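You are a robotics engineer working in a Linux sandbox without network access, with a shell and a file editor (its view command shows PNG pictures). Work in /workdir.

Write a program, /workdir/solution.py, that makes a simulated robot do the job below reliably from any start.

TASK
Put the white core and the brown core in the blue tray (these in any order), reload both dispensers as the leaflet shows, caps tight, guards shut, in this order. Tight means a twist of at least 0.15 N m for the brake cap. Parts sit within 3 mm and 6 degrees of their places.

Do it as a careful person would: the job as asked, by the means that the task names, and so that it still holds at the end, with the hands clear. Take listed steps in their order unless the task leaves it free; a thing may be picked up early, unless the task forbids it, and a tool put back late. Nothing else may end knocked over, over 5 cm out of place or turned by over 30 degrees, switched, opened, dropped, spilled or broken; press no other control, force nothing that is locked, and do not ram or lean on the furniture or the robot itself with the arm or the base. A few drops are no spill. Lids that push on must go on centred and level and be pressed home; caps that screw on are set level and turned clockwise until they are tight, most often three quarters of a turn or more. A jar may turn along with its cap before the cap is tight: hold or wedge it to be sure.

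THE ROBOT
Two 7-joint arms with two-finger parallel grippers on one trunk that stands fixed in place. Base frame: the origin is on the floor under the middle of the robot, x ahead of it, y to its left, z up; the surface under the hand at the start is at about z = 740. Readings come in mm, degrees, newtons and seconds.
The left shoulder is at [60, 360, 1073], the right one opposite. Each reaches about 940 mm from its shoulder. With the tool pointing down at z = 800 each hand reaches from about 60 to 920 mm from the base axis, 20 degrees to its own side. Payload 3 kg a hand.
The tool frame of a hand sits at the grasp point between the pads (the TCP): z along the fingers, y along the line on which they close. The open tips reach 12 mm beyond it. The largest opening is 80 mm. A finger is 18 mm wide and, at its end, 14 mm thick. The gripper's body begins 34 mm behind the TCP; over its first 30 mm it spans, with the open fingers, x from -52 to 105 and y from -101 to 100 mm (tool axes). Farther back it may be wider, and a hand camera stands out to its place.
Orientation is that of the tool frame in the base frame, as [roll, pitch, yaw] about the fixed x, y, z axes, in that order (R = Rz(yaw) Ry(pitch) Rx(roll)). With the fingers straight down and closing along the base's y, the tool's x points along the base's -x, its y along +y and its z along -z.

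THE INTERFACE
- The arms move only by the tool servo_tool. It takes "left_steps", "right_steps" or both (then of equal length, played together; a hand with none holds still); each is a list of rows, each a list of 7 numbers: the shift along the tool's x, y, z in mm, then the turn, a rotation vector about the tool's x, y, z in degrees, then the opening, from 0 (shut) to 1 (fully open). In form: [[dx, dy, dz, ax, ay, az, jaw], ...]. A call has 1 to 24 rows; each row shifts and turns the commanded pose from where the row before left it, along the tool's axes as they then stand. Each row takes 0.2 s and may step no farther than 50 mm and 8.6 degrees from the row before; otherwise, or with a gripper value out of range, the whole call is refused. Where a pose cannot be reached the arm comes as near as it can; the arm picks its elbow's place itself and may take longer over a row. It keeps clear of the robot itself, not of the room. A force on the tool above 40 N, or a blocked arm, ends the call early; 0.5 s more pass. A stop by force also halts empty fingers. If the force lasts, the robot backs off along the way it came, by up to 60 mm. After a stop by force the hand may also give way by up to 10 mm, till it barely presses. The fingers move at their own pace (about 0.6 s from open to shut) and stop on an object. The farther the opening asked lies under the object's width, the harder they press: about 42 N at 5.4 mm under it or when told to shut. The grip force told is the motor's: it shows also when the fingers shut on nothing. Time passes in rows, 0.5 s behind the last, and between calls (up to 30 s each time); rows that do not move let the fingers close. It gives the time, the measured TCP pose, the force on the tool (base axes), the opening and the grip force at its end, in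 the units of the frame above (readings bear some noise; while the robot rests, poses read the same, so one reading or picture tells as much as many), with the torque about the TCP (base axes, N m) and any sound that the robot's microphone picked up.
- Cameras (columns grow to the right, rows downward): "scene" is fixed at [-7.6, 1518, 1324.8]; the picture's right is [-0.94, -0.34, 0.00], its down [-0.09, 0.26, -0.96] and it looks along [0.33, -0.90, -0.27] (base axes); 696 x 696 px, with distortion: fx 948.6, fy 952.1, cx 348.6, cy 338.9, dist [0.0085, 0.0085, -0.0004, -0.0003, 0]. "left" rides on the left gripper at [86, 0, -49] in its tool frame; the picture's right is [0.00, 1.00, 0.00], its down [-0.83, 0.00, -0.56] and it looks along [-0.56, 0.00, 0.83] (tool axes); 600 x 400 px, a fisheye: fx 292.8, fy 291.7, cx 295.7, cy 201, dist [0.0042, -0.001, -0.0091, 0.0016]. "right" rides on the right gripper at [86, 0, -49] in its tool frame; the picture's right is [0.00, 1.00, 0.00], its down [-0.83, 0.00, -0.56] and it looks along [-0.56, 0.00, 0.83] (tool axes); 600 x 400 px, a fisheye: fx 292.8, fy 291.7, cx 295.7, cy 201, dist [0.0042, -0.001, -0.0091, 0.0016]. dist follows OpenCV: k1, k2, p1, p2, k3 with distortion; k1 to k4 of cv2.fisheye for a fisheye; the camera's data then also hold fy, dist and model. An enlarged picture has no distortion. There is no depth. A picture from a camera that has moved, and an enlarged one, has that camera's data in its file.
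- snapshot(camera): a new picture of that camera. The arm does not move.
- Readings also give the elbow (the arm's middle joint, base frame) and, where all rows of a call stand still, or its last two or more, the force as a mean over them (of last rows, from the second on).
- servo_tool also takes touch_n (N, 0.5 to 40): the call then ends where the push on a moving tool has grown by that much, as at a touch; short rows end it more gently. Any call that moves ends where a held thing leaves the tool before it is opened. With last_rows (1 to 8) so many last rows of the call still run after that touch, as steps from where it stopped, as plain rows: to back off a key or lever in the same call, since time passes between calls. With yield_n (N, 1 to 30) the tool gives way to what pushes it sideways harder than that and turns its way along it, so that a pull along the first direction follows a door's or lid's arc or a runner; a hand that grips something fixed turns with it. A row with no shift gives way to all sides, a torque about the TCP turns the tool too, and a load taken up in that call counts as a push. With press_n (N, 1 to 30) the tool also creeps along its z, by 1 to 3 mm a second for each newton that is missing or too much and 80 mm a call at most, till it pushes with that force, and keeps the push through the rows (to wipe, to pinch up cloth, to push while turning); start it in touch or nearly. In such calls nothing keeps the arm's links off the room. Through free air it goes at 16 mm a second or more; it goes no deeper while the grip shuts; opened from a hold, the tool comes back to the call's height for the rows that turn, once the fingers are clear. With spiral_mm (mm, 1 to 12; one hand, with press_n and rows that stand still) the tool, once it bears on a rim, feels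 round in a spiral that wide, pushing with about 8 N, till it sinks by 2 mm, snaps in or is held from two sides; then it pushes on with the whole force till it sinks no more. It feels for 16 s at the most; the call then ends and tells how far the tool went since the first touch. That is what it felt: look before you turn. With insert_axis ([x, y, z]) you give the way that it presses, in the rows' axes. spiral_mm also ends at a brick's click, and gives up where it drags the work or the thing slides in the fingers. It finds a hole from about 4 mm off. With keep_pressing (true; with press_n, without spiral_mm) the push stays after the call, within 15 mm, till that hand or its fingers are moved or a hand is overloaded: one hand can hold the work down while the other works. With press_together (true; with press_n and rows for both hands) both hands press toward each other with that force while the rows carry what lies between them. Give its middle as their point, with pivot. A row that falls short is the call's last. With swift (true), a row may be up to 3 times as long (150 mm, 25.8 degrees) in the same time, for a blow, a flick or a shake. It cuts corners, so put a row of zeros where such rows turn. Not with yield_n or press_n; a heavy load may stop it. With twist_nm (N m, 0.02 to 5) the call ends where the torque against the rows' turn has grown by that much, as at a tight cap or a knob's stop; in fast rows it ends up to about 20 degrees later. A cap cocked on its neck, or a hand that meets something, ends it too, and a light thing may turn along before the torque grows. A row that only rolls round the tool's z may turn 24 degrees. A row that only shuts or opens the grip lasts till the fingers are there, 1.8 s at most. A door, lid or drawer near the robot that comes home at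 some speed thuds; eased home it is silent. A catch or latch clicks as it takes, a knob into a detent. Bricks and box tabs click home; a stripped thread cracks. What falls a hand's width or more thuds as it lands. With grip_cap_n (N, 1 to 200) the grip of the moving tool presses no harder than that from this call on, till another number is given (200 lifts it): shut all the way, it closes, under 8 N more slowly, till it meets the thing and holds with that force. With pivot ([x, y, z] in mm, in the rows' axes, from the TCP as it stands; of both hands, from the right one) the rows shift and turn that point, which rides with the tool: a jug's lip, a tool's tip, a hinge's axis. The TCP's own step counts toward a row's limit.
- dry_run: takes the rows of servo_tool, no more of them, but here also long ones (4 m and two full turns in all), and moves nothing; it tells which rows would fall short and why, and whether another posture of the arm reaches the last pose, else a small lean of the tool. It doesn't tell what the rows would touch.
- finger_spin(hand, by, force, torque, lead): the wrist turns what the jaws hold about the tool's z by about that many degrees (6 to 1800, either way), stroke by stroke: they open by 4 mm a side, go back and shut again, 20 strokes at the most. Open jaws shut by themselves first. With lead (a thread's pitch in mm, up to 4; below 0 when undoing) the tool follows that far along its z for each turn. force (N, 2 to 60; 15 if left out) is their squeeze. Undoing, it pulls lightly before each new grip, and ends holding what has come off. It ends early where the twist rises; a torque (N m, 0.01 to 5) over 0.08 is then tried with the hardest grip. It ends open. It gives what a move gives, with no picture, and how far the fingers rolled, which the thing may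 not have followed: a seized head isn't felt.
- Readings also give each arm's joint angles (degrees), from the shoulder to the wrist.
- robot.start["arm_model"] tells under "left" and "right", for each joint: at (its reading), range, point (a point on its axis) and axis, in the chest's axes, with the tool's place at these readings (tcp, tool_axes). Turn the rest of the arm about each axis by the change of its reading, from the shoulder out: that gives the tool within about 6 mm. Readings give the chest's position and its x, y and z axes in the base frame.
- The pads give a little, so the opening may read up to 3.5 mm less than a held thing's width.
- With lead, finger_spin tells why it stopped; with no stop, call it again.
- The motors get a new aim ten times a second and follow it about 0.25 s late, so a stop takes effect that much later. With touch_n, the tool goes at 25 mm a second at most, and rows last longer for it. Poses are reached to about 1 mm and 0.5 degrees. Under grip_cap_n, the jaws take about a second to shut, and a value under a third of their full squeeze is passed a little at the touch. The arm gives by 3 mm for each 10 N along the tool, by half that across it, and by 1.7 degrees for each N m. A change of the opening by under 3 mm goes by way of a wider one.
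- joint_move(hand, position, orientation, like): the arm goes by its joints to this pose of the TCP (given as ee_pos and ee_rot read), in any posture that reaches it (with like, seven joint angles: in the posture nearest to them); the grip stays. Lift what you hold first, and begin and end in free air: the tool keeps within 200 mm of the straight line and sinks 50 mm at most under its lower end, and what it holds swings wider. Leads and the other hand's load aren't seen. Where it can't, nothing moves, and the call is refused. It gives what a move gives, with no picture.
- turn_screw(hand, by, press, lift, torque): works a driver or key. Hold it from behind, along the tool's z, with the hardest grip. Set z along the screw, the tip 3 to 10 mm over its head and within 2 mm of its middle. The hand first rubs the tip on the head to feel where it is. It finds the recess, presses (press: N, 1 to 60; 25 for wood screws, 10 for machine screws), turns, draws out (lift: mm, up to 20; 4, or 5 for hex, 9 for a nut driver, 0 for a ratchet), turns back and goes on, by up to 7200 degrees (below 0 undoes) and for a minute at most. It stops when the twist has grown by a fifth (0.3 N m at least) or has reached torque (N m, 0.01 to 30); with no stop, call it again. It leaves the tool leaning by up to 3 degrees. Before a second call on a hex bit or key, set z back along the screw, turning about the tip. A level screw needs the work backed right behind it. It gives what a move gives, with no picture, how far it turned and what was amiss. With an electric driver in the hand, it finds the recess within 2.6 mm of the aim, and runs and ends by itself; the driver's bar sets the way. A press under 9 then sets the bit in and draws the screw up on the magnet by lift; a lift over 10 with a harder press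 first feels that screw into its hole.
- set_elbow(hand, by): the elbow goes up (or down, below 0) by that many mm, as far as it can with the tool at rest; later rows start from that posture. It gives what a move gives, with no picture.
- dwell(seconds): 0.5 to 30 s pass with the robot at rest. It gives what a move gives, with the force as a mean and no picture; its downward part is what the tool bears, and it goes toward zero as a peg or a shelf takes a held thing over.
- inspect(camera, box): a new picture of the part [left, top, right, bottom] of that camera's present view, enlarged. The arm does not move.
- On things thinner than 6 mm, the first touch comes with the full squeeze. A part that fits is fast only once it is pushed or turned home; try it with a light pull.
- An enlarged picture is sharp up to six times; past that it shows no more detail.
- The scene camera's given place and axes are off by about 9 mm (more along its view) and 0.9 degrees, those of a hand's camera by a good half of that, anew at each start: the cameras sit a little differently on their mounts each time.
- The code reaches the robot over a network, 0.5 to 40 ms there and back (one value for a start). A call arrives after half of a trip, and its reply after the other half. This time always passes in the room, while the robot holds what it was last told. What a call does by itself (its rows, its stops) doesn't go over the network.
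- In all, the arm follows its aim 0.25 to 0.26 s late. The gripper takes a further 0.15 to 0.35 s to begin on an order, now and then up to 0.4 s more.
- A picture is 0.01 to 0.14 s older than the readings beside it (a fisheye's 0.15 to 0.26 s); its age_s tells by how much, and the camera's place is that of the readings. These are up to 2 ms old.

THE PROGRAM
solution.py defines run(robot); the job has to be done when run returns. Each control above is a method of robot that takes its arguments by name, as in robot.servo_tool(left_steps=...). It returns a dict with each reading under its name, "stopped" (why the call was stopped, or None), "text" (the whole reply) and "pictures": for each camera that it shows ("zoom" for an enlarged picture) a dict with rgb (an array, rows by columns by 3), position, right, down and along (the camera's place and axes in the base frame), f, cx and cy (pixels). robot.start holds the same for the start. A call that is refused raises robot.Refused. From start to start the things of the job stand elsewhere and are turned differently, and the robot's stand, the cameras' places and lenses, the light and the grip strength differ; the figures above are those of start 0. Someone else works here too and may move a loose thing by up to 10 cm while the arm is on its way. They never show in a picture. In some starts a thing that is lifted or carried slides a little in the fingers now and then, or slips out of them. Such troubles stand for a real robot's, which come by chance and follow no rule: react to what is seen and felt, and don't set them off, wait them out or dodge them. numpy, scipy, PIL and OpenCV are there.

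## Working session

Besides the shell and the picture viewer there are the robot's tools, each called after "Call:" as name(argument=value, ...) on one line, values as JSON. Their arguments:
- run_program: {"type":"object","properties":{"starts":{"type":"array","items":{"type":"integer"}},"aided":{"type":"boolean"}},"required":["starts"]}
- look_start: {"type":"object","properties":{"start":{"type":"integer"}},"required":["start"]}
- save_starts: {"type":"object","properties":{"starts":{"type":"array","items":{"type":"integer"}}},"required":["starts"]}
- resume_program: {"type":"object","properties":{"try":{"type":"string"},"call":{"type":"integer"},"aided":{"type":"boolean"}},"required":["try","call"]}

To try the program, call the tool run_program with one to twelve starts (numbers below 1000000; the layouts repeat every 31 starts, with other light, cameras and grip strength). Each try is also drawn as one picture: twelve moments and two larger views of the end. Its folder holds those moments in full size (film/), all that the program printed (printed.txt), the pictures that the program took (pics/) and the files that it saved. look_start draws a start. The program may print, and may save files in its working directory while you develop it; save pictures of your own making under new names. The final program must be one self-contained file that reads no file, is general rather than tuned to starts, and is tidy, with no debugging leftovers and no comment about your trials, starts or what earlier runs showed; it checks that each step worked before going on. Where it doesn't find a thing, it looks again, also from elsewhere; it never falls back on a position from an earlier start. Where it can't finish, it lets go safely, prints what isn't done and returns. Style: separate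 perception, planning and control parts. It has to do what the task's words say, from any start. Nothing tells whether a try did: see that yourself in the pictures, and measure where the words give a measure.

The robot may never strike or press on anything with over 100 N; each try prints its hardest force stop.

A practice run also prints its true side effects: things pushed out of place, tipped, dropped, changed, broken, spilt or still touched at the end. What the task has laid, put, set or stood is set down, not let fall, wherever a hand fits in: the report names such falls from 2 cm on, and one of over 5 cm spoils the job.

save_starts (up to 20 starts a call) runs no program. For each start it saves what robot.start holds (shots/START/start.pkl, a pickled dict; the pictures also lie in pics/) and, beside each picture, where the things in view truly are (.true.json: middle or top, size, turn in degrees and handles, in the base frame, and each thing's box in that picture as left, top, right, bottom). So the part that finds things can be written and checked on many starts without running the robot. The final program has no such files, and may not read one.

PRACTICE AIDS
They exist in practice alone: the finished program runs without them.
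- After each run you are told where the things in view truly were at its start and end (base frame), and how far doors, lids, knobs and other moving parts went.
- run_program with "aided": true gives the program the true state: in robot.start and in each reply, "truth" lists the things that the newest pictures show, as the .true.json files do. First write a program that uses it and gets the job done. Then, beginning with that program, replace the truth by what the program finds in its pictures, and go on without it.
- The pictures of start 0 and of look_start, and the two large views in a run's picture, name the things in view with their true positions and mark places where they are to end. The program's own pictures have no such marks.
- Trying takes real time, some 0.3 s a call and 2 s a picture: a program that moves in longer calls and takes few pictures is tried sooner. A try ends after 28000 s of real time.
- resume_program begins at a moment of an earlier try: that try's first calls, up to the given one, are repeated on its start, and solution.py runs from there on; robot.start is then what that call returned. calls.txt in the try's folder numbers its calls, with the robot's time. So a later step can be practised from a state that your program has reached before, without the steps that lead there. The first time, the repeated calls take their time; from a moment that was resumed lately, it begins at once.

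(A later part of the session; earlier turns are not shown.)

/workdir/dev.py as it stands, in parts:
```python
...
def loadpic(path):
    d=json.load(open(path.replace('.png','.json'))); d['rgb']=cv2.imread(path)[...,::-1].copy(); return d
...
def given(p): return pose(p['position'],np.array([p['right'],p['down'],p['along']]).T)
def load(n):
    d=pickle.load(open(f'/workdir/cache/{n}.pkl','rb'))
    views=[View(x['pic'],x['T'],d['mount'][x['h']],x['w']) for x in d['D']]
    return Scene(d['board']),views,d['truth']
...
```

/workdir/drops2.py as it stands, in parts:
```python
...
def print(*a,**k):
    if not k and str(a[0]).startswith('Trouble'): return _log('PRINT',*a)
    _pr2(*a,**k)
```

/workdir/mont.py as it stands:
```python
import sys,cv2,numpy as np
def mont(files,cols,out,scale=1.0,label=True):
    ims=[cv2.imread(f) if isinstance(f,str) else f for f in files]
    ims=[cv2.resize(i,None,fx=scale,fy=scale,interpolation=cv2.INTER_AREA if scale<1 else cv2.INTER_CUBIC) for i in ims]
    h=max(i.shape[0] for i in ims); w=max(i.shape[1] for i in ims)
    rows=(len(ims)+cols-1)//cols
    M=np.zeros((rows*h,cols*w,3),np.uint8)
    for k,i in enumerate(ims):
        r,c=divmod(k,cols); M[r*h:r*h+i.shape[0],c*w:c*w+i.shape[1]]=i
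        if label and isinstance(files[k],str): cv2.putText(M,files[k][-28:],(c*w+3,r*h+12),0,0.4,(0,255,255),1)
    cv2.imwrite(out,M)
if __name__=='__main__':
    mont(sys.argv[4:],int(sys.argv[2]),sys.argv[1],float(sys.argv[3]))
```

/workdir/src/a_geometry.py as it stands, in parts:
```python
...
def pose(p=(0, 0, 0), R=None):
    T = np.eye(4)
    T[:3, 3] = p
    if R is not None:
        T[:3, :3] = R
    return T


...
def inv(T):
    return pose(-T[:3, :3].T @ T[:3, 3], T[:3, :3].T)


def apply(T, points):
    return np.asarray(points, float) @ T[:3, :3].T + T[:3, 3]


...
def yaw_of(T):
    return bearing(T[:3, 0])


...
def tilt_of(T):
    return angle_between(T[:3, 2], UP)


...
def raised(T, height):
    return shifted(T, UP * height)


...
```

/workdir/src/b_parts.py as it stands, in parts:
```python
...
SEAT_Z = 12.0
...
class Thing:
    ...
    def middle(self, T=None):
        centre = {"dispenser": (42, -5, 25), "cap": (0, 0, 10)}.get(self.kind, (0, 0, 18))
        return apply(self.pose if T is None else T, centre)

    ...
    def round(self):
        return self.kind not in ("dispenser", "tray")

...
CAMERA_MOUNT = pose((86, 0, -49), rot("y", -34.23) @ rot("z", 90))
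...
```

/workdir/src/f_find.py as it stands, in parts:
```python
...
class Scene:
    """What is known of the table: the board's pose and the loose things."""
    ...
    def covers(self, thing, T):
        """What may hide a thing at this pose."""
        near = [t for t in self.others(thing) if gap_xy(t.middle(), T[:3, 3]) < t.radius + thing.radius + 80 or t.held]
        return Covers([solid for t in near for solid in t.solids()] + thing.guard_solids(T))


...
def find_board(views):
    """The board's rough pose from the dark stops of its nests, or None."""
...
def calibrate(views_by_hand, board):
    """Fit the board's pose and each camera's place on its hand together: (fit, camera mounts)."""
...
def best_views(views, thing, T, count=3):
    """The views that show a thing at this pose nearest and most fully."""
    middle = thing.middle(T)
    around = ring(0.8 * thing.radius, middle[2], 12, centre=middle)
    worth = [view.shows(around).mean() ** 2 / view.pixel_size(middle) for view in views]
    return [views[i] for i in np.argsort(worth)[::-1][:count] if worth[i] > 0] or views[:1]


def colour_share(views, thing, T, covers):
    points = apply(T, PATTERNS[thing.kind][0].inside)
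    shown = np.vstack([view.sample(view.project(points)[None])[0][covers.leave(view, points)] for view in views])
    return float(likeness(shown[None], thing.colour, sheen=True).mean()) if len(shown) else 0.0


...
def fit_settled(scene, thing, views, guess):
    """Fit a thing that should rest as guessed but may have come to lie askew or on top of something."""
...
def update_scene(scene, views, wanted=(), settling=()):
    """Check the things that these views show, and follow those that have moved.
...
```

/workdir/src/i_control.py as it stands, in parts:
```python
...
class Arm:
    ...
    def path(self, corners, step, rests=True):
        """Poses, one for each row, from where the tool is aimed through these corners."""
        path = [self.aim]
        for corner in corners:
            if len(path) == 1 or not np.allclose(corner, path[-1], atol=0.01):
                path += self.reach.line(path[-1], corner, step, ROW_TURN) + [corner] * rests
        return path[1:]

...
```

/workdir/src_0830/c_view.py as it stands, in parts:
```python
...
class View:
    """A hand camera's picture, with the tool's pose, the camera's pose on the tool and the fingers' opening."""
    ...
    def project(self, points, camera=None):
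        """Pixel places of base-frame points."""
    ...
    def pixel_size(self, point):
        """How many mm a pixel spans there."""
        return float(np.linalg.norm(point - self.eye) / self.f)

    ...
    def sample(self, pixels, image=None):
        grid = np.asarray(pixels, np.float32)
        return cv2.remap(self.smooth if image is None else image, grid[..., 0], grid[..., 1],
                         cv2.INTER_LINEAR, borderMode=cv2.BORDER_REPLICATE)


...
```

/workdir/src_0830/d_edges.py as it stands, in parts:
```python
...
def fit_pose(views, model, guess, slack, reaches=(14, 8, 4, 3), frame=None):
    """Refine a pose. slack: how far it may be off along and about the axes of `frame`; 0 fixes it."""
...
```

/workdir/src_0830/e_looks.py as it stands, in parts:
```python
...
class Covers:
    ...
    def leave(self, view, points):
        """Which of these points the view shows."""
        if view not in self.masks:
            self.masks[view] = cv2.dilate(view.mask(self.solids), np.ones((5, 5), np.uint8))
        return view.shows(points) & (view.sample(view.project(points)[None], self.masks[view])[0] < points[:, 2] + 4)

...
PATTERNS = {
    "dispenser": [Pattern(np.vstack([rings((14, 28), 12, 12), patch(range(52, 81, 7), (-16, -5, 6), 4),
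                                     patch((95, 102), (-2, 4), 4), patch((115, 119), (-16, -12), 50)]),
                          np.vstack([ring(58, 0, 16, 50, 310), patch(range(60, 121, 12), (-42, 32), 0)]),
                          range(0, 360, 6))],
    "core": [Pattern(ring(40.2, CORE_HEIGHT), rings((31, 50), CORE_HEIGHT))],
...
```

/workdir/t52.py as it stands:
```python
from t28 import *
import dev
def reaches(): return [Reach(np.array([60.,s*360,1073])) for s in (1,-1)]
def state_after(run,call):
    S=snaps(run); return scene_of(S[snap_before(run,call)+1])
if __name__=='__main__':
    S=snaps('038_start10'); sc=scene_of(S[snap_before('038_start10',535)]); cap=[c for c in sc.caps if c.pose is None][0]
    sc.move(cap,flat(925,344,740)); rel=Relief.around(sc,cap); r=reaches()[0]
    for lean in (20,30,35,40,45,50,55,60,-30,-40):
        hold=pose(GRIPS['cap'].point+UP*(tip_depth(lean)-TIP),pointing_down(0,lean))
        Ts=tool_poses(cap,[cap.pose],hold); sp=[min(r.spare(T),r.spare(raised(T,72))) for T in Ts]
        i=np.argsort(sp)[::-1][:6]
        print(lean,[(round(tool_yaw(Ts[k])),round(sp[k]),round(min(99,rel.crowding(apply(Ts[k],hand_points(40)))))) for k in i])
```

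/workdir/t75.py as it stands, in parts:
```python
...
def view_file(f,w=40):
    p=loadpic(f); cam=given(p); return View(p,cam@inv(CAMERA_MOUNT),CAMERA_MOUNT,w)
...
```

```bash
cd /workdir; cat t75.py; cat dev.py; ls runs/046_start141 runs/046_start141/film; cat t73.py
```

```text
from t52 import *
def view_file(f,w=40):
    p=loadpic(f); cam=given(p); return View(p,cam@inv(CAMERA_MOUNT),CAMERA_MOUNT,w)
face=np.vstack([np.c_[GUARD_FACE[1:],np.full(len(GUARD_FACE)-1,z)] for z in (25,35,45)])
if __name__=='__main__':
  S=snaps('042_start83')
  for n in ('461_left','473_left','485_left','610_left'):
    sc=scene_of(S[-1]); d=sc.dispensers[1]; d.guard=70; v=view_file(f'runs/045_start114/pics/{n}.png')
    f=fit_resting(sc,d,[v],d.pose); d.pose=f.pose
    m=likeness(v.smooth,'purple').astype(np.float32)
    pts=lambda a: apply(d.pose@guard_frame(a),face)
    pr=[round(float(v.sample(v.project(pts(a))[None],m)[0].mean()),2) for a in range(48,78,3)]
    a=70 if n=='461_left' else 59
    rgb=v.sample(v.project(pts(a))[None])[0]; hsv=cv2.cvtColor(rgb[None],cv2.COLOR_RGB2HSV)[0]
    print(n,round(f.share,2),guard_angle(d,[v]),pr,'rgb',np.median(rgb,0).round(),'hsv',np.median(hsv,0).round(2))
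import glob,pickle,json,sys
for f in sorted(glob.glob('/workdir/src/*.py')): exec(compile(open(f).read(),f,'exec'))
np.set_printoptions(precision=2,suppress=True,linewidth=200)
from mont import mont
def save(name,rgb): cv2.imwrite('/workdir/v/'+name,np.clip(rgb,0,255).astype(np.uint8)[...,::-1])
def bgr(rgb): return np.ascontiguousarray(np.clip(rgb,0,255).astype(np.uint8)[...,::-1])
def loadpic(path):
    d=json.load(open(path.replace('.png','.json'))); d['rgb']=cv2.imread(path)[...,::-1].copy(); return d
def grid(t,every=10,T=None):
    im=bgr(t.rgb); lo=t.low
    for k in (0,1):
        a=np.ceil(lo[k]/every)*every
        while (a-lo[k])/t.step<im.shape[k]:
            i=int(round((a-lo[k])/t.step))
            if k==0: im[i,::4]=255; cv2.putText(im,str(int(a)),(0,i),0,0.35,(0,255,255),1)
            else: im[::4,i]=255; cv2.putText(im,str(int(a)),(i,10),0,0.35,(0,255,255),1)
            a+=every
    return im
def draw(view,model,T,scale=1,reach=4):
    im=cv2.resize(bgr(view.rgb),None,fx=scale,fy=scale,interpolation=cv2.INTER_CUBIC)
    for e in model(T,view):
        if not len(e.points): continue
        px=view.project(apply(T,e.points)); ok=view.shows(apply(T,e.points))
        for u in px[ok]: cv2.circle(im,tuple(int(v) for v in np.round(((u+.5)*scale-.5)*8)),5,(255,0,255),-1,cv2.LINE_AA,3)
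    return im
def freefit(views,modelf,x0,slack,place,camera=None,reaches=(14,10,6,4,3,3)):
    """fit including shape parameters: modelf(x,T,view,ref) -> edges; re-evaluated with frozen topology by finite differences"""
    x=np.array(x0,float); slack=np.array(slack,float)
    for reach in reaches:
        M=[]
        for v in views:
            if camera: v.pose=camera(x,v)
            T=place(x,v)
            for verts_f,kind,cue in modelf(v):
                V=verts_f(x)
                if kind=='hull':
                    idx=cv2.convexHull(v.project(apply(T,V)).astype(np.float32),clockwise=True,returnPoints=False)[:,0]; closed=True
                else: idx=np.arange(len(V)); closed=kind=='loop'
                I,J,F=[],[],[]
                for a,b in zip(idx if closed else idx[:-1],np.roll(idx,-1)):
                    L=np.linalg.norm(V[b]-V[a]); n=max(1,int(L/2))
                    for f in (np.linspace(.7,L-.7,n)/L if n>1 else [.5]): I.append(a);J.append(b);F.append(f)
                I,J,F=np.array(I),np.array(J),np.array(F)[:,None]
                P=V[I]*(1-F)+V[J]*F
                p,u,n,_=find_edges(v,T,Edges(P,P+.2*unit(V[J]-V[I]),cue),reach)
                if not len(p): continue
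                k=np.argmin(np.linalg.norm(p[:,None]-P[None],axis=-1),1)
                M.append((v,verts_f,I[k],J[k],F[k],u,n))
        def res(y):
            out=[];cache={};cc={}
            for v,vf,I,J,F,u,n in M:
                if vf not in cache: cache[vf]=vf(y)
                if id(v) not in cc: cc[id(v)]=(place(y,v),camera(y,v) if camera else None)
                V=cache[vf]; T,c=cc[id(v)]
                out.append(((v.project(apply(T,V[I]*(1-F)+V[J]*F),c)-u)*n).sum(1))
            return np.concatenate(out)
        x=least_squares(lambda y:np.r_[res(y),(y-x0)/slack],x,loss='cauchy',f_scale=max(.6,reach/5),x_scale=slack,max_nfev=40).x
        r=res(x); print(reach,len(r),np.median(np.abs(r)),(np.abs(r)<1.3).mean())
    if camera:
        for v in views: v.pose=camera(x,v)
    return x

def given(p): return pose(p['position'],np.array([p['right'],p['down'],p['along']]).T)
def load(n):
    d=pickle.load(open(f'/workdir/cache/{n}.pkl','rb'))
    views=[View(x['pic'],x['T'],d['mount'][x['h']],x['w']) for x in d['D']]
    return Scene(d['board']),views,d['truth']
ALL=sorted(int(f.split('/')[-1][:-4]) for f in glob.glob('/workdir/cache/*.pkl'))
def true_poses(truth,table=740.0):
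    """name -> list of poses in my frames"""
    out={}; by={}
    for t in truth: by.setdefault(t['name'],[]).append(t)
    for c,core in (('orange','white'),('teal','brown')):
        if c+' hand dispenser' in by and core+' core' in by:
            d=by[c+' hand dispenser'][0]; k=by[core+' core'][0]
            out[c+' dispenser']=[flat(*k['centre'][:2],d['foot_top_z'][0],d['yaw']+90)]
        if core+' core' in by: k=by[core+' core'][0]; out[core+' core']=[flat(*k['centre'][:2],k['foot_top_z'][0])]
    for c in('red','yellow'): out[c+' roll']=[flat(*k['centre'][:2],k['foot_top_z'][0]) for k in by.get(c+' refill roll',[])]
    out['grey cap']=[flat(*k['centre'][:2],k['foot_top_z'][0]) for k in by.get('brake cap',[])]
    out['blue tray']=[flat(*k['top'][:2],740,k['yaw']) for k in by.get('scrap tray',[])]
    out['black roller']=[pose(np.array(k['centre'])-UP*18) for k in by.get('pressure roller',[])]
    return out
def crop(view,model,T,p,rad,size=400,reach=3):
    u=view.project(p); h=rad/view.pixel_size(p); k=size/(2*h)
    M=np.array([[k,0,size/2-k*u[0]],[0,k,size/2-k*u[1]]])
    im=cv2.warpAffine(bgr(view.rgb),M,(size,size),flags=cv2.INTER_CUBIC)
    for e in model(T,view):
        if not len(e.points): continue
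        P=apply(T,e.points)
        for q in view.project(P)[view.shows(P)]: cv2.circle(im,tuple(int(v) for v in np.round((M@[*q,1])*8)),7,(255,0,255),-1,cv2.LINE_AA,3)
        for q in find_edges(view,T,e,reach)[1]: cv2.circle(im,tuple(int(v) for v in np.round((M@[*q,1])*8)),5,(0,255,255),-1,cv2.LINE_AA,3)
    return im
def model_of(sc,th,T): return partial(sc.covers(th,T).trim,partial(part_edges,th))
def snaps(run):
    out=[]
    with open(f'/workdir/runs/{run}/snaps.pkl','rb') as f:
        while True:
            try: out.append(pickle.load(f))
            except EOFError: return out
def view_of(s,mount=None):
    p=dict(s['pic']); p['rgb']=cv2.imdecode(p['png'],1); return View(p,s['T'],s['mount'] if mount is None else mount,s['w'])
def scene_of(s):
    sc=Scene(s['state']['board'])
    for t,d in zip(sc.things,s['state']['things']):
        t.pose,t.guard,t.held=d['pose'],d['guard'],d['held']; t.last_pose=d.get('last',t.pose); t.base=None if d['base'] is None else sc.things[d['base']]
    return sc
def first_views(run):
    S=snaps(run); L=open(f'/workdir/runs/{run}/log.txt').read().split('\n')
    n=sum('snap ' in l for l in L[:next(i for i,l in enumerate(L) if ' see ' in l)])
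    mount={s['side']:s['mount'] for s in S[n:]}
    return Scene(S[n]['state']['board']),[view_of(s,mount[s['side']]) for s in S[:n]],S
runs/046_start141:
calls.txt
film
film.png
pics
printed.txt
solution.py

runs/046_start141/film:
00_0s.png
01_24s.png
02_52s.png
03_70s.png
04_126s.png
05_170s.png
06_243s.png
07_295s.png
08_369s.png
09_437s.png
10_546s.png
11_614s.png
import glob,cv2,numpy as np,os,json
def pics(run): return sorted(f for f in glob.glob(f'runs/{run}/pics/*.png') if not os.path.basename(f).startswith('000'))
def tile(f,label,size=(420,280)):
    im=cv2.resize(cv2.imread(f),size,interpolation=cv2.INTER_AREA); cv2.putText(im,label,(4,18),0,0.55,(0,255,255),2); return im
P=pics('045_start114')[-16:]
print([(os.path.basename(p)[:-4],np.round(json.load(open(p[:-4]+'.json'))['position']).tolist()) for p in P])
ims=[tile(p,os.path.basename(p)[:-4]) for p in P[1:6]+P[-1:]]
cv2.imwrite('v/g.png',np.vstack([np.hstack(ims[i:i+3]) for i in range(0,6,3)]))
```

View /workdir/runs/046_start141/film.png

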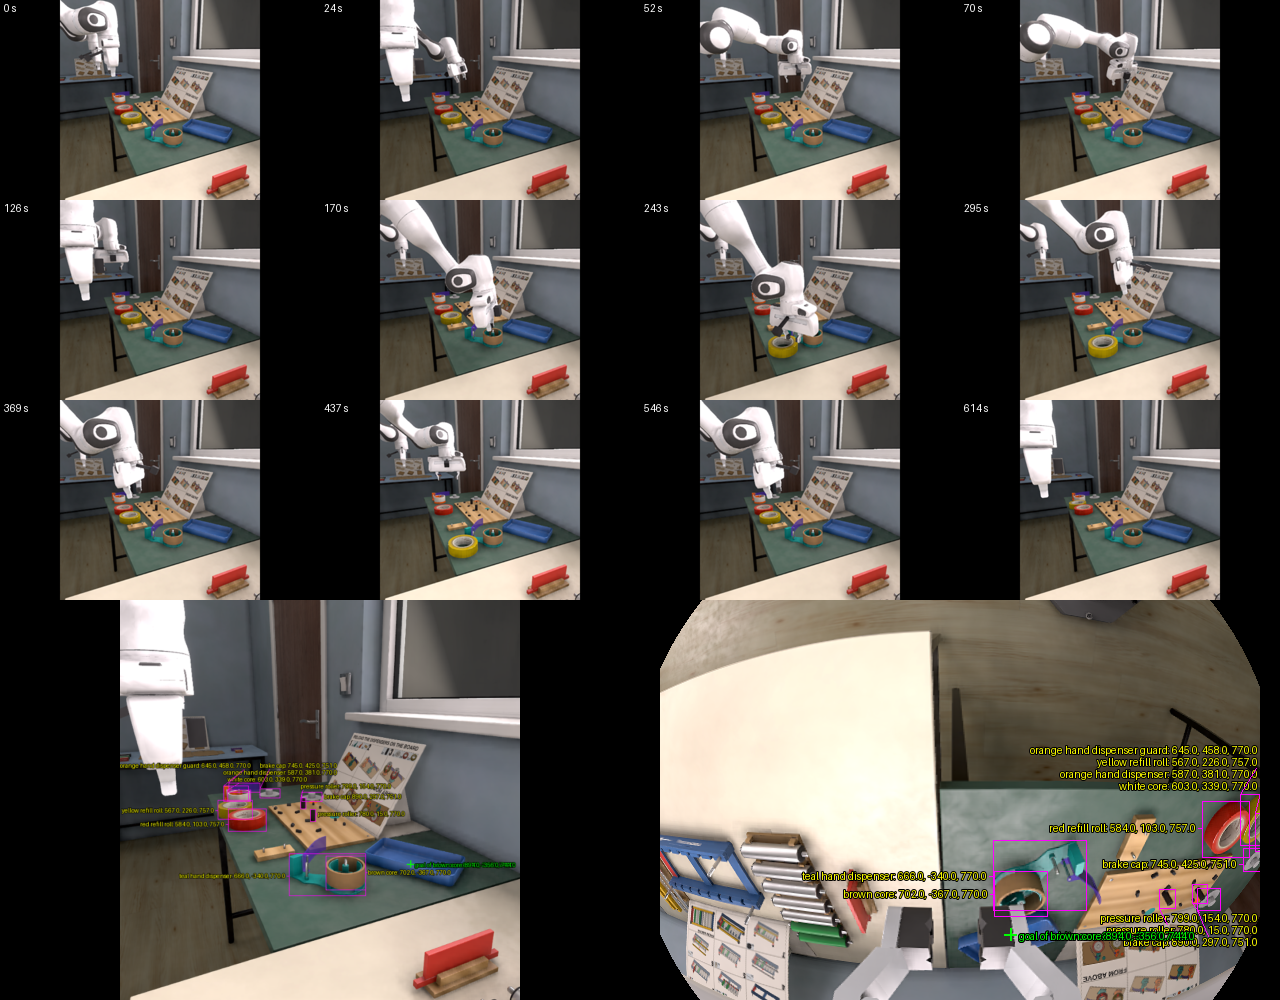

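```bash
cd /workdir; cat > t80.py <<'E'
import glob,cv2,numpy as np,os,json,sys
def pics(run): return sorted(f for f in glob.glob(f'runs/{run}/pics/*.png') if not os.path.basename(f).startswith('000'))
def tile(f,label,size=(450,300)):
    im=cv2.resize(cv2.imread(f),size,interpolation=cv2.INTER_AREA); cv2.putText(im,label,(4,18),0,0.55,(0,255,255),2); return im
def montage(P,name,cols=4):
    ims=[tile(p,os.path.basename(p)[:-4]) for p in P]
    while len(ims)%cols: ims.append(ims[0]*0)
    cv2.imwrite('v/'+name,np.vstack([np.hstack(ims[i:i+cols]) for i in range(0,len(ims),cols)]))
if __name__=='__main__':
    P=pics(sys.argv[1])
    for i,p in enumerate(P): print(i,os.path.basename(p)[:-4],np.round(json.load(open(p[:-4]+'.json'))['position']).tolist())
    montage(P[int(sys.argv[2]):int(sys.argv[3])],'g.png')
E
python t80.py 046_start141 16 32; sed -n 80,400p runs/046_start141/calls.txt | awk '{printf "%s:%s:%s ", $1,$2,substr($4,1,4)}'
```

```text
0 003_left [435.0, 189.0, 1069.0]
1 006_right [434.0, -190.0, 1068.0]
2 011_left [760.0, 174.0, 1003.0]
3 015_left [874.0, 139.0, 994.0]
4 019_left [653.0, 204.0, 956.0]
5 023_left [701.0, 82.0, 1029.0]
6 026_left [719.0, -17.0, 994.0]
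7 030_left [576.0, 161.0, 1069.0]
8 033_left [573.0, 401.0, 1071.0]
9 039_right [756.0, -80.0, 993.0]
10 044_right [842.0, 16.0, 1008.0]
11 048_right [652.0, -90.0, 954.0]
12 052_right [775.0, 34.0, 1018.0]
13 056_right [676.0, 91.0, 992.0]
14 060_right [575.0, -168.0, 1068.0]
15 063_right [578.0, -398.0, 1069.0]
16 069_left [703.0, 95.0, 1073.0]
17 073_left [544.0, 226.0, 1073.0]
18 076_left [614.0, 486.0, 1072.0]
19 081_right [702.0, -85.0, 1072.0]
20 085_right [542.0, -204.0, 1071.0]
21 088_right [611.0, -456.0, 1071.0]
22 092_right [605.0, -333.0, 867.0]
23 095_right [673.0, -325.0, 1044.0]
24 099_right [666.0, -402.0, 1044.0]
25 102_right [742.0, -395.0, 1045.0]
26 106_right [553.0, -145.0, 873.0]
27 116_right [521.0, -397.0, 889.0]
28 126_right [536.0, -388.0, 963.0]
29 129_right [493.0, -54.0, 858.0]
30 133_right [549.0, -35.0, 1045.0]
31 136_right [581.0, -104.0, 1045.0]
32 139_right [645.0, -61.0, 1046.0]
33 144_right [610.0, -323.0, 866.0]
34 147_right [673.0, -324.0, 1044.0]
35 150_right [666.0, -402.0, 1044.0]
36 154_right [743.0, -396.0, 1044.0]
37 158_right [536.0, -460.0, 870.0]
38 166_right [546.0, -84.0, 891.0]
39 178_right [561.0, -71.0, 964.0]
40 182_right [480.0, -315.0, 857.0]
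41 185_right [538.0, -324.0, 1044.0]
42 190_right [532.0, -402.0, 1045.0]
43 194_right [607.0, -396.0, 1044.0]
44 198_right [610.0, -143.0, 872.0]
45 206_right [548.0, -417.0, 889.0]
46 216_right [554.0, -401.0, 965.0]
47 219_right [488.0, -46.0, 858.0]
48 222_right [544.0, -26.0, 1045.0]
49 226_right [578.0, -96.0, 1046.0]
50 229_right [641.0, -51.0, 1045.0]
51 233_right [610.0, -324.0, 866.0]
52 237_right [673.0, -326.0, 1045.0]
53 240_right [666.0, -404.0, 1044.0]
54 243_right [743.0, -397.0, 1045.0]
55 247_right [567.0, -466.0, 871.0]
56 255_right [561.0, -95.0, 891.0]
57 266_right [570.0, -78.0, 963.0]
58 269_right [479.0, -315.0, 856.0]
59 272_right [538.0, -325.0, 1043.0]
60 277_right [529.0, -402.0, 1044.0]
61 281_right [607.0, -396.0, 1044.0]
62 285_left [501.0, -7.0, 875.0]
63 293_left [532.0, 275.0, 912.0]
64 302_left [546.0, 256.0, 965.0]
65 307_right [486.0, -46.0, 855.0]
80:181.3:dwel 81:181.3:snap 82:185.7:serv 83:186.8:dwel 84:186.8:snap 85:216.3:serv 86:217.3:dwel 87:217.4:snap 88:218.5:serv 89:219.4:serv 90:220.4:serv 91:223.3:serv 92:224.7:serv 93:226.4:serv 94:230.5:serv 95:231.6:dwel 96:231.6:snap 97:234.2:serv 98:237.6:serv 99:238.5:serv 100:239.9:serv 101:241.2:serv 102:242.8:serv 103:244.8:serv 104:245.9:dwel 105:245.9:snap 106:250.8:serv 107:251.8:dwel 108:251.9:snap 109:256.8:serv 110:257.9:dwel 111:257.9:snap 112:262.0:serv 113:263.0:dwel 114:263.1:snap 115:267.1:serv 116:268.2:dwel 117:268.2:snap 118:276.4:serv 119:278.7:serv 120:279.8:dwel 121:279.8:snap 122:284.4:serv 123:285.4:dwel 124:285.5:snap 125:289.8:serv 126:290.9:dwel 127:290.9:snap 128:295.2:serv 129:296.2:dwel 130:296.3:snap 131:312.6:serv 132:313.7:dwel 133:313.7:snap 134:314.9:serv 135:315.8:serv 136:318.8:serv 137:320.1:serv 138:321.8:serv 139:326.3:serv 140:327.3:dwel 141:327.4:snap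 142:330.0:serv 143:333.3:serv 144:334.3:serv 145:335.2:serv 146:336.2:serv 147:337.4:serv 148:338.6:serv 149:340.1:serv 150:342.3:serv 151:343.4:dwel 152:343.4:snap 153:349.1:serv 154:350.2:dwel 155:350.2:snap 156:355.1:serv 157:356.1:dwel 158:356.2:snap 159:359.4:serv 160:360.9:join 161:363.9:serv 162:365.0:dwel 163:365.0:snap 164:369.1:serv 165:370.2:dwel 166:370.2:snap 167:390.8:serv 168:391.9:dwel 169:391.9:snap 170:394.2:serv 171:395.1:serv 172:398.1:serv 173:399.4:serv 174:401.1:serv 175:405.3:serv 176:406.3:dwel 177:406.4:snap 178:409.5:serv 179:412.8:serv 180:413.8:serv 181:415.1:serv 182:416.4:serv 183:418.0:serv 184:420.1:serv 185:421.1:dwel 186:421.1:snap 187:427.0:serv 188:428.0:dwel 189:428.0:snap 190:432.1:serv 191:433.2:dwel 192:433.2:snap 193:437.3:serv 194:438.3:dwel 195:438.4:snap 196:442.7:serv 197:443.7:dwel 198:443.8:snap 199:451.3:serv 200:453.7:serv 201:454.7:dwel 202:454.8:snap 203:459.6:serv 204:460.6:dwel 205:460.7:snap 206:464.9:serv 207:466.0:dwel 208:466.0:snap 209:470.2:serv 210:471.3:dwel 211:471.3:snap 212:490.4:serv 213:491.4:dwel 214:491.5:snap 215:492.5:serv 216:493.5:serv 217:496.4:serv 218:497.6:serv 219:499.3:serv 220:504.0:serv 221:505.0:dwel 222:505.1:snap 223:508.0:serv 224:511.3:serv 225:512.3:serv 226:513.2:serv 227:514.5:serv 228:515.9:serv 229:517.4:serv 230:519.6:serv 231:520.6:dwel 232:520.7:snap 233:526.5:serv 234:527.5:dwel 235:527.5:snap 236:532.1:serv 237:533.1:dwel 238:533.2:snap 239:536.2:serv 240:537.8:join 241:540.5:serv 242:541.6:dwel 243:541.6:snap 244:545.7:serv 245:546.8:dwel 246:546.8:snap 247:567.7:serv 248:572.4:serv 249:573.5:dwel 250:573.5:snap 251:574.6:serv 252:577.6:serv 253:579.1:serv 254:580.9:serv 255:584.9:serv 256:585.9:dwel 257:585.9:snap 258:588.2:serv 259:591.6:serv 260:592.5:serv 261:593.9:serv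 262:595.3:serv 263:596.8:serv 264:599.0:serv 265:600.0:dwel 266:600.0:snap 267:604.0:serv 268:608.4:serv 269:609.4:dwel 270:609.5:snap 271:614.2:serv 
```

View /workdir/v/g.png

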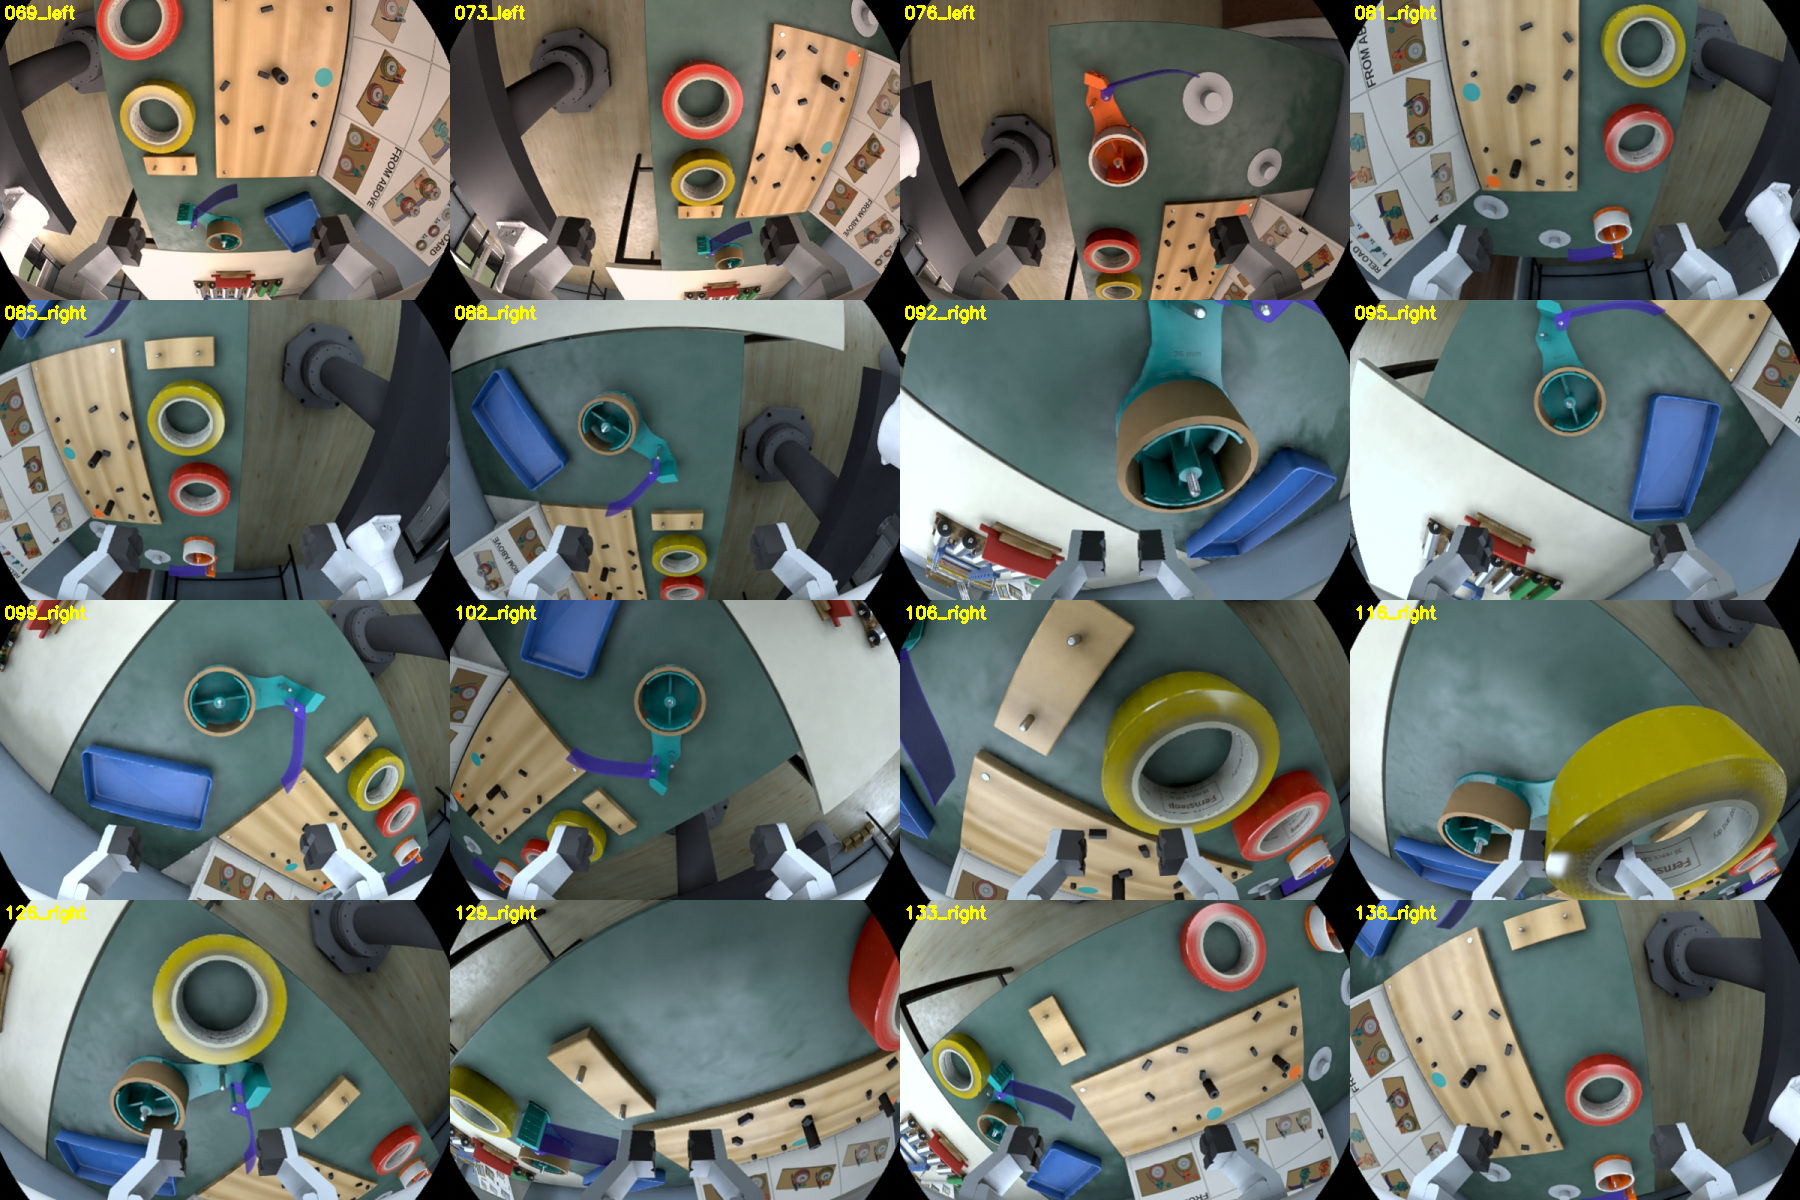

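```bash
cd /workdir; cat src/e_*.py; cat src/c_*.py
```

```text
# ======================================================================== perception: how the parts look


def darkness(rgb):
    return -rgb.mean(-1)


def paleness(rgb):
    return rgb.min(-1)


def channels(red, green, blue):
    return lambda rgb: rgb @ np.array([red, green, blue], np.float32)


def blackness(rgb):
    """Rises as the light falls, the more so against green and strong colours; a sheen on black changes it little."""
    red, green, blue = np.moveaxis(rgb, -1, 0)
    light = green - 0.6 * np.minimum(green, 60)
    greenish, garish = np.maximum(green - (red + blue) / 2, -5), np.maximum(np.maximum(red, blue) - 1.3 * green, 0)
    return -(light + 3 * greenish + 1.5 * garish)


# What rises at a part's edge, from whatever may lie behind it to the part.
TINT = {"orange": channels(0.7, -0.7, 0), "teal": channels(-0.7, 0.35, 0.35), "purple": channels(0, -0.7, 0.7),
        "blue": channels(-0.7, 0, 0.7), "red": channels(0.7, -0.7, 0), "yellow": channels(0.35, 0.35, -0.7),
        "grey": paleness, "black": blackness}

# Hue, its spread and the least saturation.
HUES = {"orange": (17, 10, 0.5), "teal": (176, 14, 0.3), "purple": (250, 18, 0.3), "blue": (218, 14, 0.25),
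        "red": (5, 9, 0.3), "yellow": (48, 9, 0.45), "brown": (32, 12, 0.25)}


def ramp(value, zero_at, one_at):
    return np.clip((value - zero_at) / (one_at - zero_at), 0, 1)


def likeness(rgb, colour, sheen=False):
    """How well pixels show a colour, from 0 to 1; with sheen, black may mirror the colours around it."""
    hue, saturation, value = np.moveaxis(cv2.cvtColor(rgb.astype(np.float32), cv2.COLOR_RGB2HSV), -1, 0)
    green, warm = (channels(*mix)(rgb) / (rgb.mean(-1) + 20) for mix in ((-0.5, 1, -0.5), (1, 0, -1)))
    if colour == "black":
        neutral = ramp(green - 0.06 * sheen, 0.11, 0.03) * ramp(np.abs(warm) - 0.25 * sheen, 0.8, 0.6)
        return neutral * ramp(value, 125, 45)
    if colour in ("white", "grey"):
        return ramp(green, 0.13, 0.05) * ramp(saturation, 0.3, 0.2) * ramp(np.log(value + 1), np.log(25), np.log(200))
    middle, spread, least = HUES[colour]
    return np.exp(-(wrap(hue - middle) / spread) ** 2) * ramp(saturation, least, least + 0.15)


def is_black(rgb):
    return ramp(likeness(rgb, "black", sheen=True), 0.1, 0.4)


def board_edges(T, view):
    dots = [arc(NEST_DOT_RADIUS, 0, TINT[colour], centre=np.add(NEST_DOT, (0, y))) for colour, y in NEST_Y.items()]
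    return dots + [silhouette(BOARD_STOPS, T, view, darkness)]


def part_edges(thing, T, view):
    cue = TINT.get(thing.colour)
    if thing.kind == "core":
        rims = [arc(CORE_OUTER, CORE_HEIGHT), arc(CORE_INNER, CORE_HEIGHT, hole=True)]
        return rims + [silhouette([disc(CORE_OUTER, 0, CORE_HEIGHT)], T, view)] if thing.held else rims
    if thing.kind == "roll":
        return [silhouette([disc(ROLL_OUTER, 0, ROLL_HEIGHT)], T, view, cue), arc(ROLL_INNER, ROLL_HEIGHT, hole=True)]
    if thing.kind == "cap":
        return [silhouette(SOLIDS["cap"], T, view, cue), arc(KNOB_RADIUS, CAP_HEIGHT)]
    if thing.kind == "tray":
        return [silhouette([TRAY_OUTSIDE], T, view, cue, spacing=4.0)]
    if thing.kind == "roller" and thing.held:
        outline = silhouette(SOLIDS["roller"], T, view, lambda rgb: cue(rgb) + darkness(rgb), is_black, 1.0)
        # Seen from near by, the upper end is often lighter than the side and would be taken for the background.
        return [outline.only(outline.points[:, 2] < ROLLER_HEIGHT - 3)]
    if thing.kind == "roller":
        return [silhouette(SOLIDS["roller"], T, view, cue, is_black, 1.0)]
    rims = [arc(radius, HUB_RIM, cue, a - 48, a + 48, hole=radius == HUB_INNER)
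            for radius in (HUB_INNER, HUB_OUTER) for a in (0, 180)]
    return [silhouette(PLATE + HUB + [NOSE], T, view, cue)] + rims


def guard_edges(T, view):
    return [silhouette(GUARD, T, view, TINT["purple"])]


class Covers:
    """Base-frame solids that hide what lies behind and under their tops."""

    def __init__(self, solids):
        self.solids = [s for s in solids if np.ptp(s[:len(s) // 2], axis=0).max() > 7]  # pins hide next to nothing
        self.masks = {}

    def leave(self, view, points):
        """Which of these points the view shows."""
        if view not in self.masks:
            self.masks[view] = cv2.dilate(view.mask(self.solids), np.ones((5, 5), np.uint8))
        return view.shows(points) & (view.sample(view.project(points)[None], self.masks[view])[0] < points[:, 2] + 4)

    def trim(self, model, T, view):
        """What is left of an edge model."""
        return [edges.only(self.leave(view, apply(T, edges.points))) for edges in model(T, view) if len(edges.points)]


def patch(xs, ys, z):
    return np.array([(x, y, z) for x in xs for y in ys], float)


def rings(radii, z, count=24):
    return np.vstack([ring(radius, z, count) for radius in radii])


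class Pattern:
    """Points that show a part's colour from above, points beside it that do not, and the turns that differ."""

    def __init__(self, inside, outside, yaws=(0,), resting=np.eye(4)):
        self.inside, self.outside, self.yaws, self.resting = inside, outside, yaws, resting


ON_ITS_SIDE = pose((-ROLLER_HEIGHT / 2, 0, ROLLER_RADIUS), rot("y", 90))
PATTERNS = {
    "dispenser": [Pattern(np.vstack([rings((14, 28), 12, 12), patch(range(52, 81, 7), (-16, -5, 6), 4),
                                     patch((95, 102), (-2, 4), 4), patch((115, 119), (-16, -12), 50)]),
                          np.vstack([ring(58, 0, 16, 50, 310), patch(range(60, 121, 12), (-42, 32), 0)]),
                          range(0, 360, 6))],
    "core": [Pattern(ring(40.2, CORE_HEIGHT), rings((31, 50), CORE_HEIGHT))],
    "roll": [Pattern(rings((50, 56), ROLL_HEIGHT), rings((25, 70), ROLL_HEIGHT))],
    "cap": [Pattern(rings((24, 37), 3), ring(52, 3))],
    "tray": [Pattern(patch(range(-100, 101, 10), range(-50, 51, 10), 15),
                     loop(prism(rectangle(245, 145), 15, 15)[:4], spacing=8).points, range(0, 180, 5))],
    "roller": [Pattern(np.vstack([ring(4, z, 6) for z in (8, 18, 28)]), ring(20, 18)),
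               Pattern(patch(range(-14, 15, 4), (-5, 0, 5), 10),
                       loop(prism(rectangle(50, 30), 10, 10)[:4], spacing=4).points, range(0, 180, 15), ON_ITS_SIDE)],
}

# ======================================================================== perception: pictures


class View:
    """A hand camera's picture, with the tool's pose, the camera's pose on the tool and the fingers' opening."""

    def __init__(self, picture, tool, mount, opening):
        self.rgb = np.asarray(picture["rgb"])
        self.f, self.cx, self.cy = picture["f"], picture["cx"], picture["cy"]
        self.fy = picture.get("fy", self.f)
        self.fisheye = np.asarray(picture["dist"], float) if picture.get("model") == "fisheye" else None
        self.tool, self.pose = tool, tool @ mount
        self.smooth = cv2.GaussianBlur(self.rgb.astype(np.float32), (0, 0), 0.7)
        self.free_range = self.range_to_hand(opening)

    @property
    def eye(self):
        return self.pose[:3, 3]

    def project(self, points, camera=None):
        """Pixel places of base-frame points."""
        q = apply(inv(self.pose if camera is None else camera), points)
        if self.fisheye is None:
            scale = 1.0 / np.maximum(q[..., 2], 1.0)
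        else:
            r = np.maximum(np.hypot(q[..., 0], q[..., 1]), 1e-9)
            t = np.arctan2(r, q[..., 2])
            scale = t * (1 + sum(k * t ** (2 * i + 2) for i, k in enumerate(self.fisheye))) / r
        return np.stack([self.cx + self.f * q[..., 0] * scale, self.cy + self.fy * q[..., 1] * scale], -1)

    def rays(self, pixels):
        xy = (np.asarray(pixels, float) - [self.cx, self.cy]) / [self.f, self.fy]
        if self.fisheye is None:
            d = np.concatenate([xy, np.ones_like(xy[..., :1])], -1)
        else:
            r = np.maximum(np.linalg.norm(xy, axis=-1, keepdims=True), 1e-9)
            t = r
            for _ in range(5):
                t = r / (1 + sum(k * t ** (2 * i + 2) for i, k in enumerate(self.fisheye)))
            d = np.concatenate([xy / r * np.sin(t), np.cos(t)], -1)
        return unit(d) @ self.pose[:3, :3].T

    def range_to_hand(self, opening):
        """For every fourth pixel, how far the camera sees before it meets its own hand."""
        h, w = self.rgb.shape[:2]
        pixels = np.dstack(np.meshgrid(np.arange(1.5, w + 2, 4), np.arange(1.5, h + 2, 4)))
        rays = self.rays(pixels)
        direction, origin = rays @ self.tool[:3, :3] + 1e-9, apply(inv(self.tool), self.eye)
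        free = np.full(pixels.shape[:2], np.inf)
        for block in hand_boxes(opening)[:7]:
            meets = (np.array(block) + [-2.0, 2.0] - origin[:, None]) / direction[..., None]
            enters, leaves = meets.min(-1).max(-1), meets.max(-1).min(-1)
            free = np.where((enters < leaves) & (enters > 0), np.minimum(free, enters), free)
        if self.fisheye is not None:
            free[np.hypot(pixels[..., 0] - self.cx, pixels[..., 1] - self.cy) > 1.03 * w / 2] = 0
        return free

    def shows(self, points, margin=2):
        """Which points lie in the picture and are not behind the hand."""
        h, w = self.rgb.shape[:2]
        offset = np.asarray(points, float) - self.eye
        u, v = np.moveaxis(self.project(points), -1, 0)
        inside = (u >= margin) & (u < w - 1 - margin) & (v >= margin) & (v < h - 1 - margin)
        free = self.free_range[np.clip(v, 0, h - 1).astype(int) // 4, np.clip(u, 0, w - 1).astype(int) // 4]
        return inside & (offset @ self.pose[:3, 2] > 1) & (np.linalg.norm(offset, axis=-1) < free)

    def overlooks(self, points):
        """Which points the picture shows from near enough and steeply enough to tell what stands there."""
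        sight = self.eye - points
        return self.shows(points) & (unit(sight)[..., 2] > 0.55) & (np.linalg.norm(sight, axis=-1) < 560)

    def pixel_size(self, point):
        """How many mm a pixel spans there."""
        return float(np.linalg.norm(point - self.eye) / self.f)

    def mask(self, solids):
        """For each pixel, the top height of the highest of these base-frame solids that covers it, or 0."""
        covered = np.zeros(self.rgb.shape[:2], np.float32)
        for solid in sorted(solids, key=top_of):
            if ((solid - self.eye) @ self.pose[:3, 2]).min() > 5:
                corners = np.clip(self.project(solid), -4000, 4000) * 8
                cv2.fillConvexPoly(covered, cv2.convexHull(corners.astype(np.int32)), top_of(solid), shift=3)
        return covered

    def sample(self, pixels, image=None):
        grid = np.asarray(pixels, np.float32)
        return cv2.remap(self.smooth if image is None else image, grid[..., 0], grid[..., 1],
                         cv2.INTER_LINEAR, borderMode=cv2.BORDER_REPLICATE)


class Grid:
    """Square cells over a part of the table: rows run along x, columns along y."""

    def __init__(self, low, high, step):
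        self.low, self.step = np.asarray(low, float)[:2], step
        self.shape = tuple(np.ceil((np.asarray(high)[:2] - self.low) / step).astype(int) + 1)

    def points(self, z):
        rows, columns = np.indices(self.shape)
        return self.place(rows, columns, np.full(self.shape, float(z)))

    def place(self, row, column, z):
        return np.stack([self.low[0] + row * self.step, self.low[1] + column * self.step, z], -1)

    def cells(self, points):
        """Row and column indices of base-frame points."""
        index = np.rint((np.asarray(points)[..., :2] - self.low) / self.step).astype(int)
        return tuple(np.moveaxis(np.clip(index, 0, np.array(self.shape) - 1), -1, 0))

    def fill(self, image, solid, value):
        """Paint the cells under a convex solid."""
        corners = (solid[:, :2] - self.low)[:, ::-1] / self.step * 8
        cv2.fillConvexPoly(image, cv2.convexHull(np.rint(corners).astype(np.int32)), value, shift=3)

    def heights(self, solids):
        """For each cell, the top of the highest solid over it, or 0."""
        heights = np.zeros(self.shape, np.float32)
        for solid in sorted(solids, key=top_of):
            self.fill(heights, solid, top_of(solid))
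        return heights
```

```bash
cd /workdir; export OMP_NUM_THREADS=1 OPENBLAS_NUM_THREADS=1; cat > t81.py <<'E'
from t75 import *
from t80 import pics
import os
def first_look(run):
    P=pics(run); V=[view_file(p,80) for p in P[:16]]
    for v,p in zip(V,P): v.name=os.path.basename(p)[:-4]
    first=[[V[0]]+V[2:7],[V[1]]+V[9:14]]; wide=[V[7:9],V[14:16]]
    board=find_board([V[0],V[1]])
    fit,mounts=calibrate(first,board)
    for m,vs in zip(mounts,wide):
        for v in vs: v.pose=v.tool@m
    return Scene(fit.pose),sum(first+wide,[]),dict(left=mounts[0],right=mounts[1])
def later(run,name,mounts,w=80):
    p=loadpic(f'runs/{run}/pics/{name}.png'); v=View(p,given(p)@inv(CAMERA_MOUNT),mounts[name.split('_')[1]],w); v.name=name; return v
def show(sc):
    for t in sc.things: print(t,None if t.pose is None else (t.pose[:3,3].round(),round(yaw_of(t.pose)),round(tilt_of(t.pose))))
if __name__=='__main__':
    run='046_start141'
    sc,views,mounts=first_look(run)
    update_scene(sc,views,sc.things); show(sc)
    more=[later(run,n,mounts) for n in '069_left 073_left 076_left 081_right 085_right 088_right'.split()]
    pickle.dump((sc,views,more,mounts),open('cache_141.pkl','wb'))
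    missing=[t for t in sc.things if t.pose is None]
    update_scene(sc,views+more,missing); show(sc)
E
time python t81.py
```

```text
the teal dispenser (array([ 702., -368.,  740.]), 143, 0)
the orange dispenser (array([603., 338., 740.]), 111, 0)
the blue tray (array([ 894., -357.,  740.]), 122, 0)
the red roll (array([584., 102., 740.]), 0, 0)
the yellow roll (array([595., -56., 740.]), 0, 0)
the white core (array([ 702., -367.,  752.]), 143, 0)
the brown core None
the grey cap (array([892., 298., 740.]), 0, 0)
the grey cap (array([746., 425., 740.]), 0, 0)
the black roller (array([799., 154., 752.]), 0, 0)
the black roller (array([780.,  15., 752.]), 0, 0)
the teal dispenser (array([ 702., -368.,  740.]), 143, 0)
the orange dispenser (array([603., 338., 740.]), 111, 0)
the blue tray (array([ 894., -357.,  740.]), 122, 0)
the red roll (array([584., 102., 740.]), 0, 0)
the yellow roll (array([595., -56., 740.]), 0, 0)
the white core (array([603., 338., 752.]), 111, 0)
the brown core None
the grey cap (array([892., 298., 740.]), 0, 0)
the grey cap (array([746., 425., 740.]), 0, 0)
the black roller (array([799., 154., 752.]), 0, 0)
the black roller (array([780.,  15., 752.]), 0, 0)
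real	1m17.532s
user	1m15.791s
sys	0m2.086s
```

```bash
cd /workdir; export OMP_NUM_THREADS=1 OPENBLAS_NUM_THREADS=1; cat > t82.py <<'E'
from t81 import *
sc,views,more,mounts=pickle.load(open('cache_141.pkl','rb'))
for c in sc.cores: c.pose=None
for d in sc.dispensers:
    T=raised(d.pose,SEAT_Z)
    for V in (views,views+more):
      bv=best_views(V,sc.cores[0],T,4)
      print(d,[v.name for v in bv])
      for c in sc.cores:
        cov=sc.covers(c,T)
        f=fit_settled(sc,c,bv,T); 
        raw=fit_pose(bv,partial(cov.trim,partial(part_edges,c)),T,(8,8,0,0,0,0),(5,3,3),pose(c.middle(T)))
        print('  ',c,round(f.share,2),f.count,'raw',round(raw.share,2),'colour',[round(colour_share([v],c,f.pose,cov),2) for v in bv],round(colour_share(bv,c,f.pose,cov),2))
      pts=apply(raw.pose,PATTERNS['core'][0].inside)
      for v in bv:
        s=v.sample(v.project(pts)[None])[0][cov.leave(v,pts)]
        if len(s): print('     ',v.name,len(s),np.median(s,0).round(),np.median(cv2.cvtColor(s[None],cv2.COLOR_RGB2HSV)[0],0).round(2),round(v.pixel_size(T[:3,3]),2))
E
time python t82.py
```

```text
the teal dispenser ['063_right', '060_right', '006_right', '056_right']
   the white core 0.85 684 raw 0.85 colour [0.17, 0.36, 0.76, 0.76] 0.51
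   the brown core 0.0 684 raw 0.85 colour [0.2, 0.1, 0.03, 0.01] 0.08
      063_right 48 [167. 149. 122.] [ 36.01   0.29 166.67] 1.17
      060_right 46 [162. 147. 119.] [ 38.51   0.25 162.29] 1.35
      006_right 48 [182. 172. 145.] [ 40.83   0.2  181.65] 1.54
      056_right 48 [161. 154. 131.] [ 45.66   0.16 162.13] 1.77
the teal dispenser ['063_right', '088_right', '060_right', '006_right']
   the white core 0.8 712 raw 0.88 colour [0.18, 0.04, 0.35, 0.75] 0.33
   the brown core 0.06 712 raw 0.88 colour [0.19, 0.33, 0.1, 0.03] 0.16
      063_right 48 [166. 149. 122.] [ 36.12   0.28 166.49] 1.17
      088_right 48 [145. 127. 101.] [ 36.25   0.3  144.63] 1.17
      060_right 46 [161. 146. 119.] [ 38.38   0.26 161.05] 1.35
      006_right 48 [181. 171. 145.] [ 41.24   0.19 181.22] 1.54
the orange dispenser ['033_left', '030_left', '003_left', '015_left']
   the white core 0.88 715 raw 0.88 colour [1.0, 1.0, 1.0, 0.28] 0.82
   the brown core 0.0 715 raw 0.88 colour [0.0, 0.0, 0.0, 0.15] 0.04
      033_left 48 [246. 225. 211.] [ 24.68   0.15 246.2 ] 1.1
      030_left 48 [232. 209. 195.] [ 23.08   0.16 232.49] 1.24
      003_left 48 [232. 208. 193.] [ 23.45   0.15 232.38] 1.32
      015_left 48 [159. 104.  88.] [ 19.76   0.31 159.28] 1.4
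the orange dispenser ['033_left', '076_left', '030_left', '003_left']
   the white core 0.99 804 raw 0.99 colour [1.0, 1.0, 0.99, 1.0] 1.0
   the brown core 0.0 804 raw 0.99 colour [0.0, 0.0, 0.0, 0.0] 0.0
      033_left 48 [246. 225. 210.] [ 24.81   0.14 246.07] 1.1
      076_left 48 [218. 196. 183.] [ 24.17   0.15 217.73] 1.19
      030_left 48 [233. 209. 195.] [ 23.09   0.16 232.87] 1.24
      003_left 48 [231. 208. 192.] [ 23.25   0.15 231.39] 1.32
real	0m5.515s
user	0m5.349s
sys	0m0.160s
```

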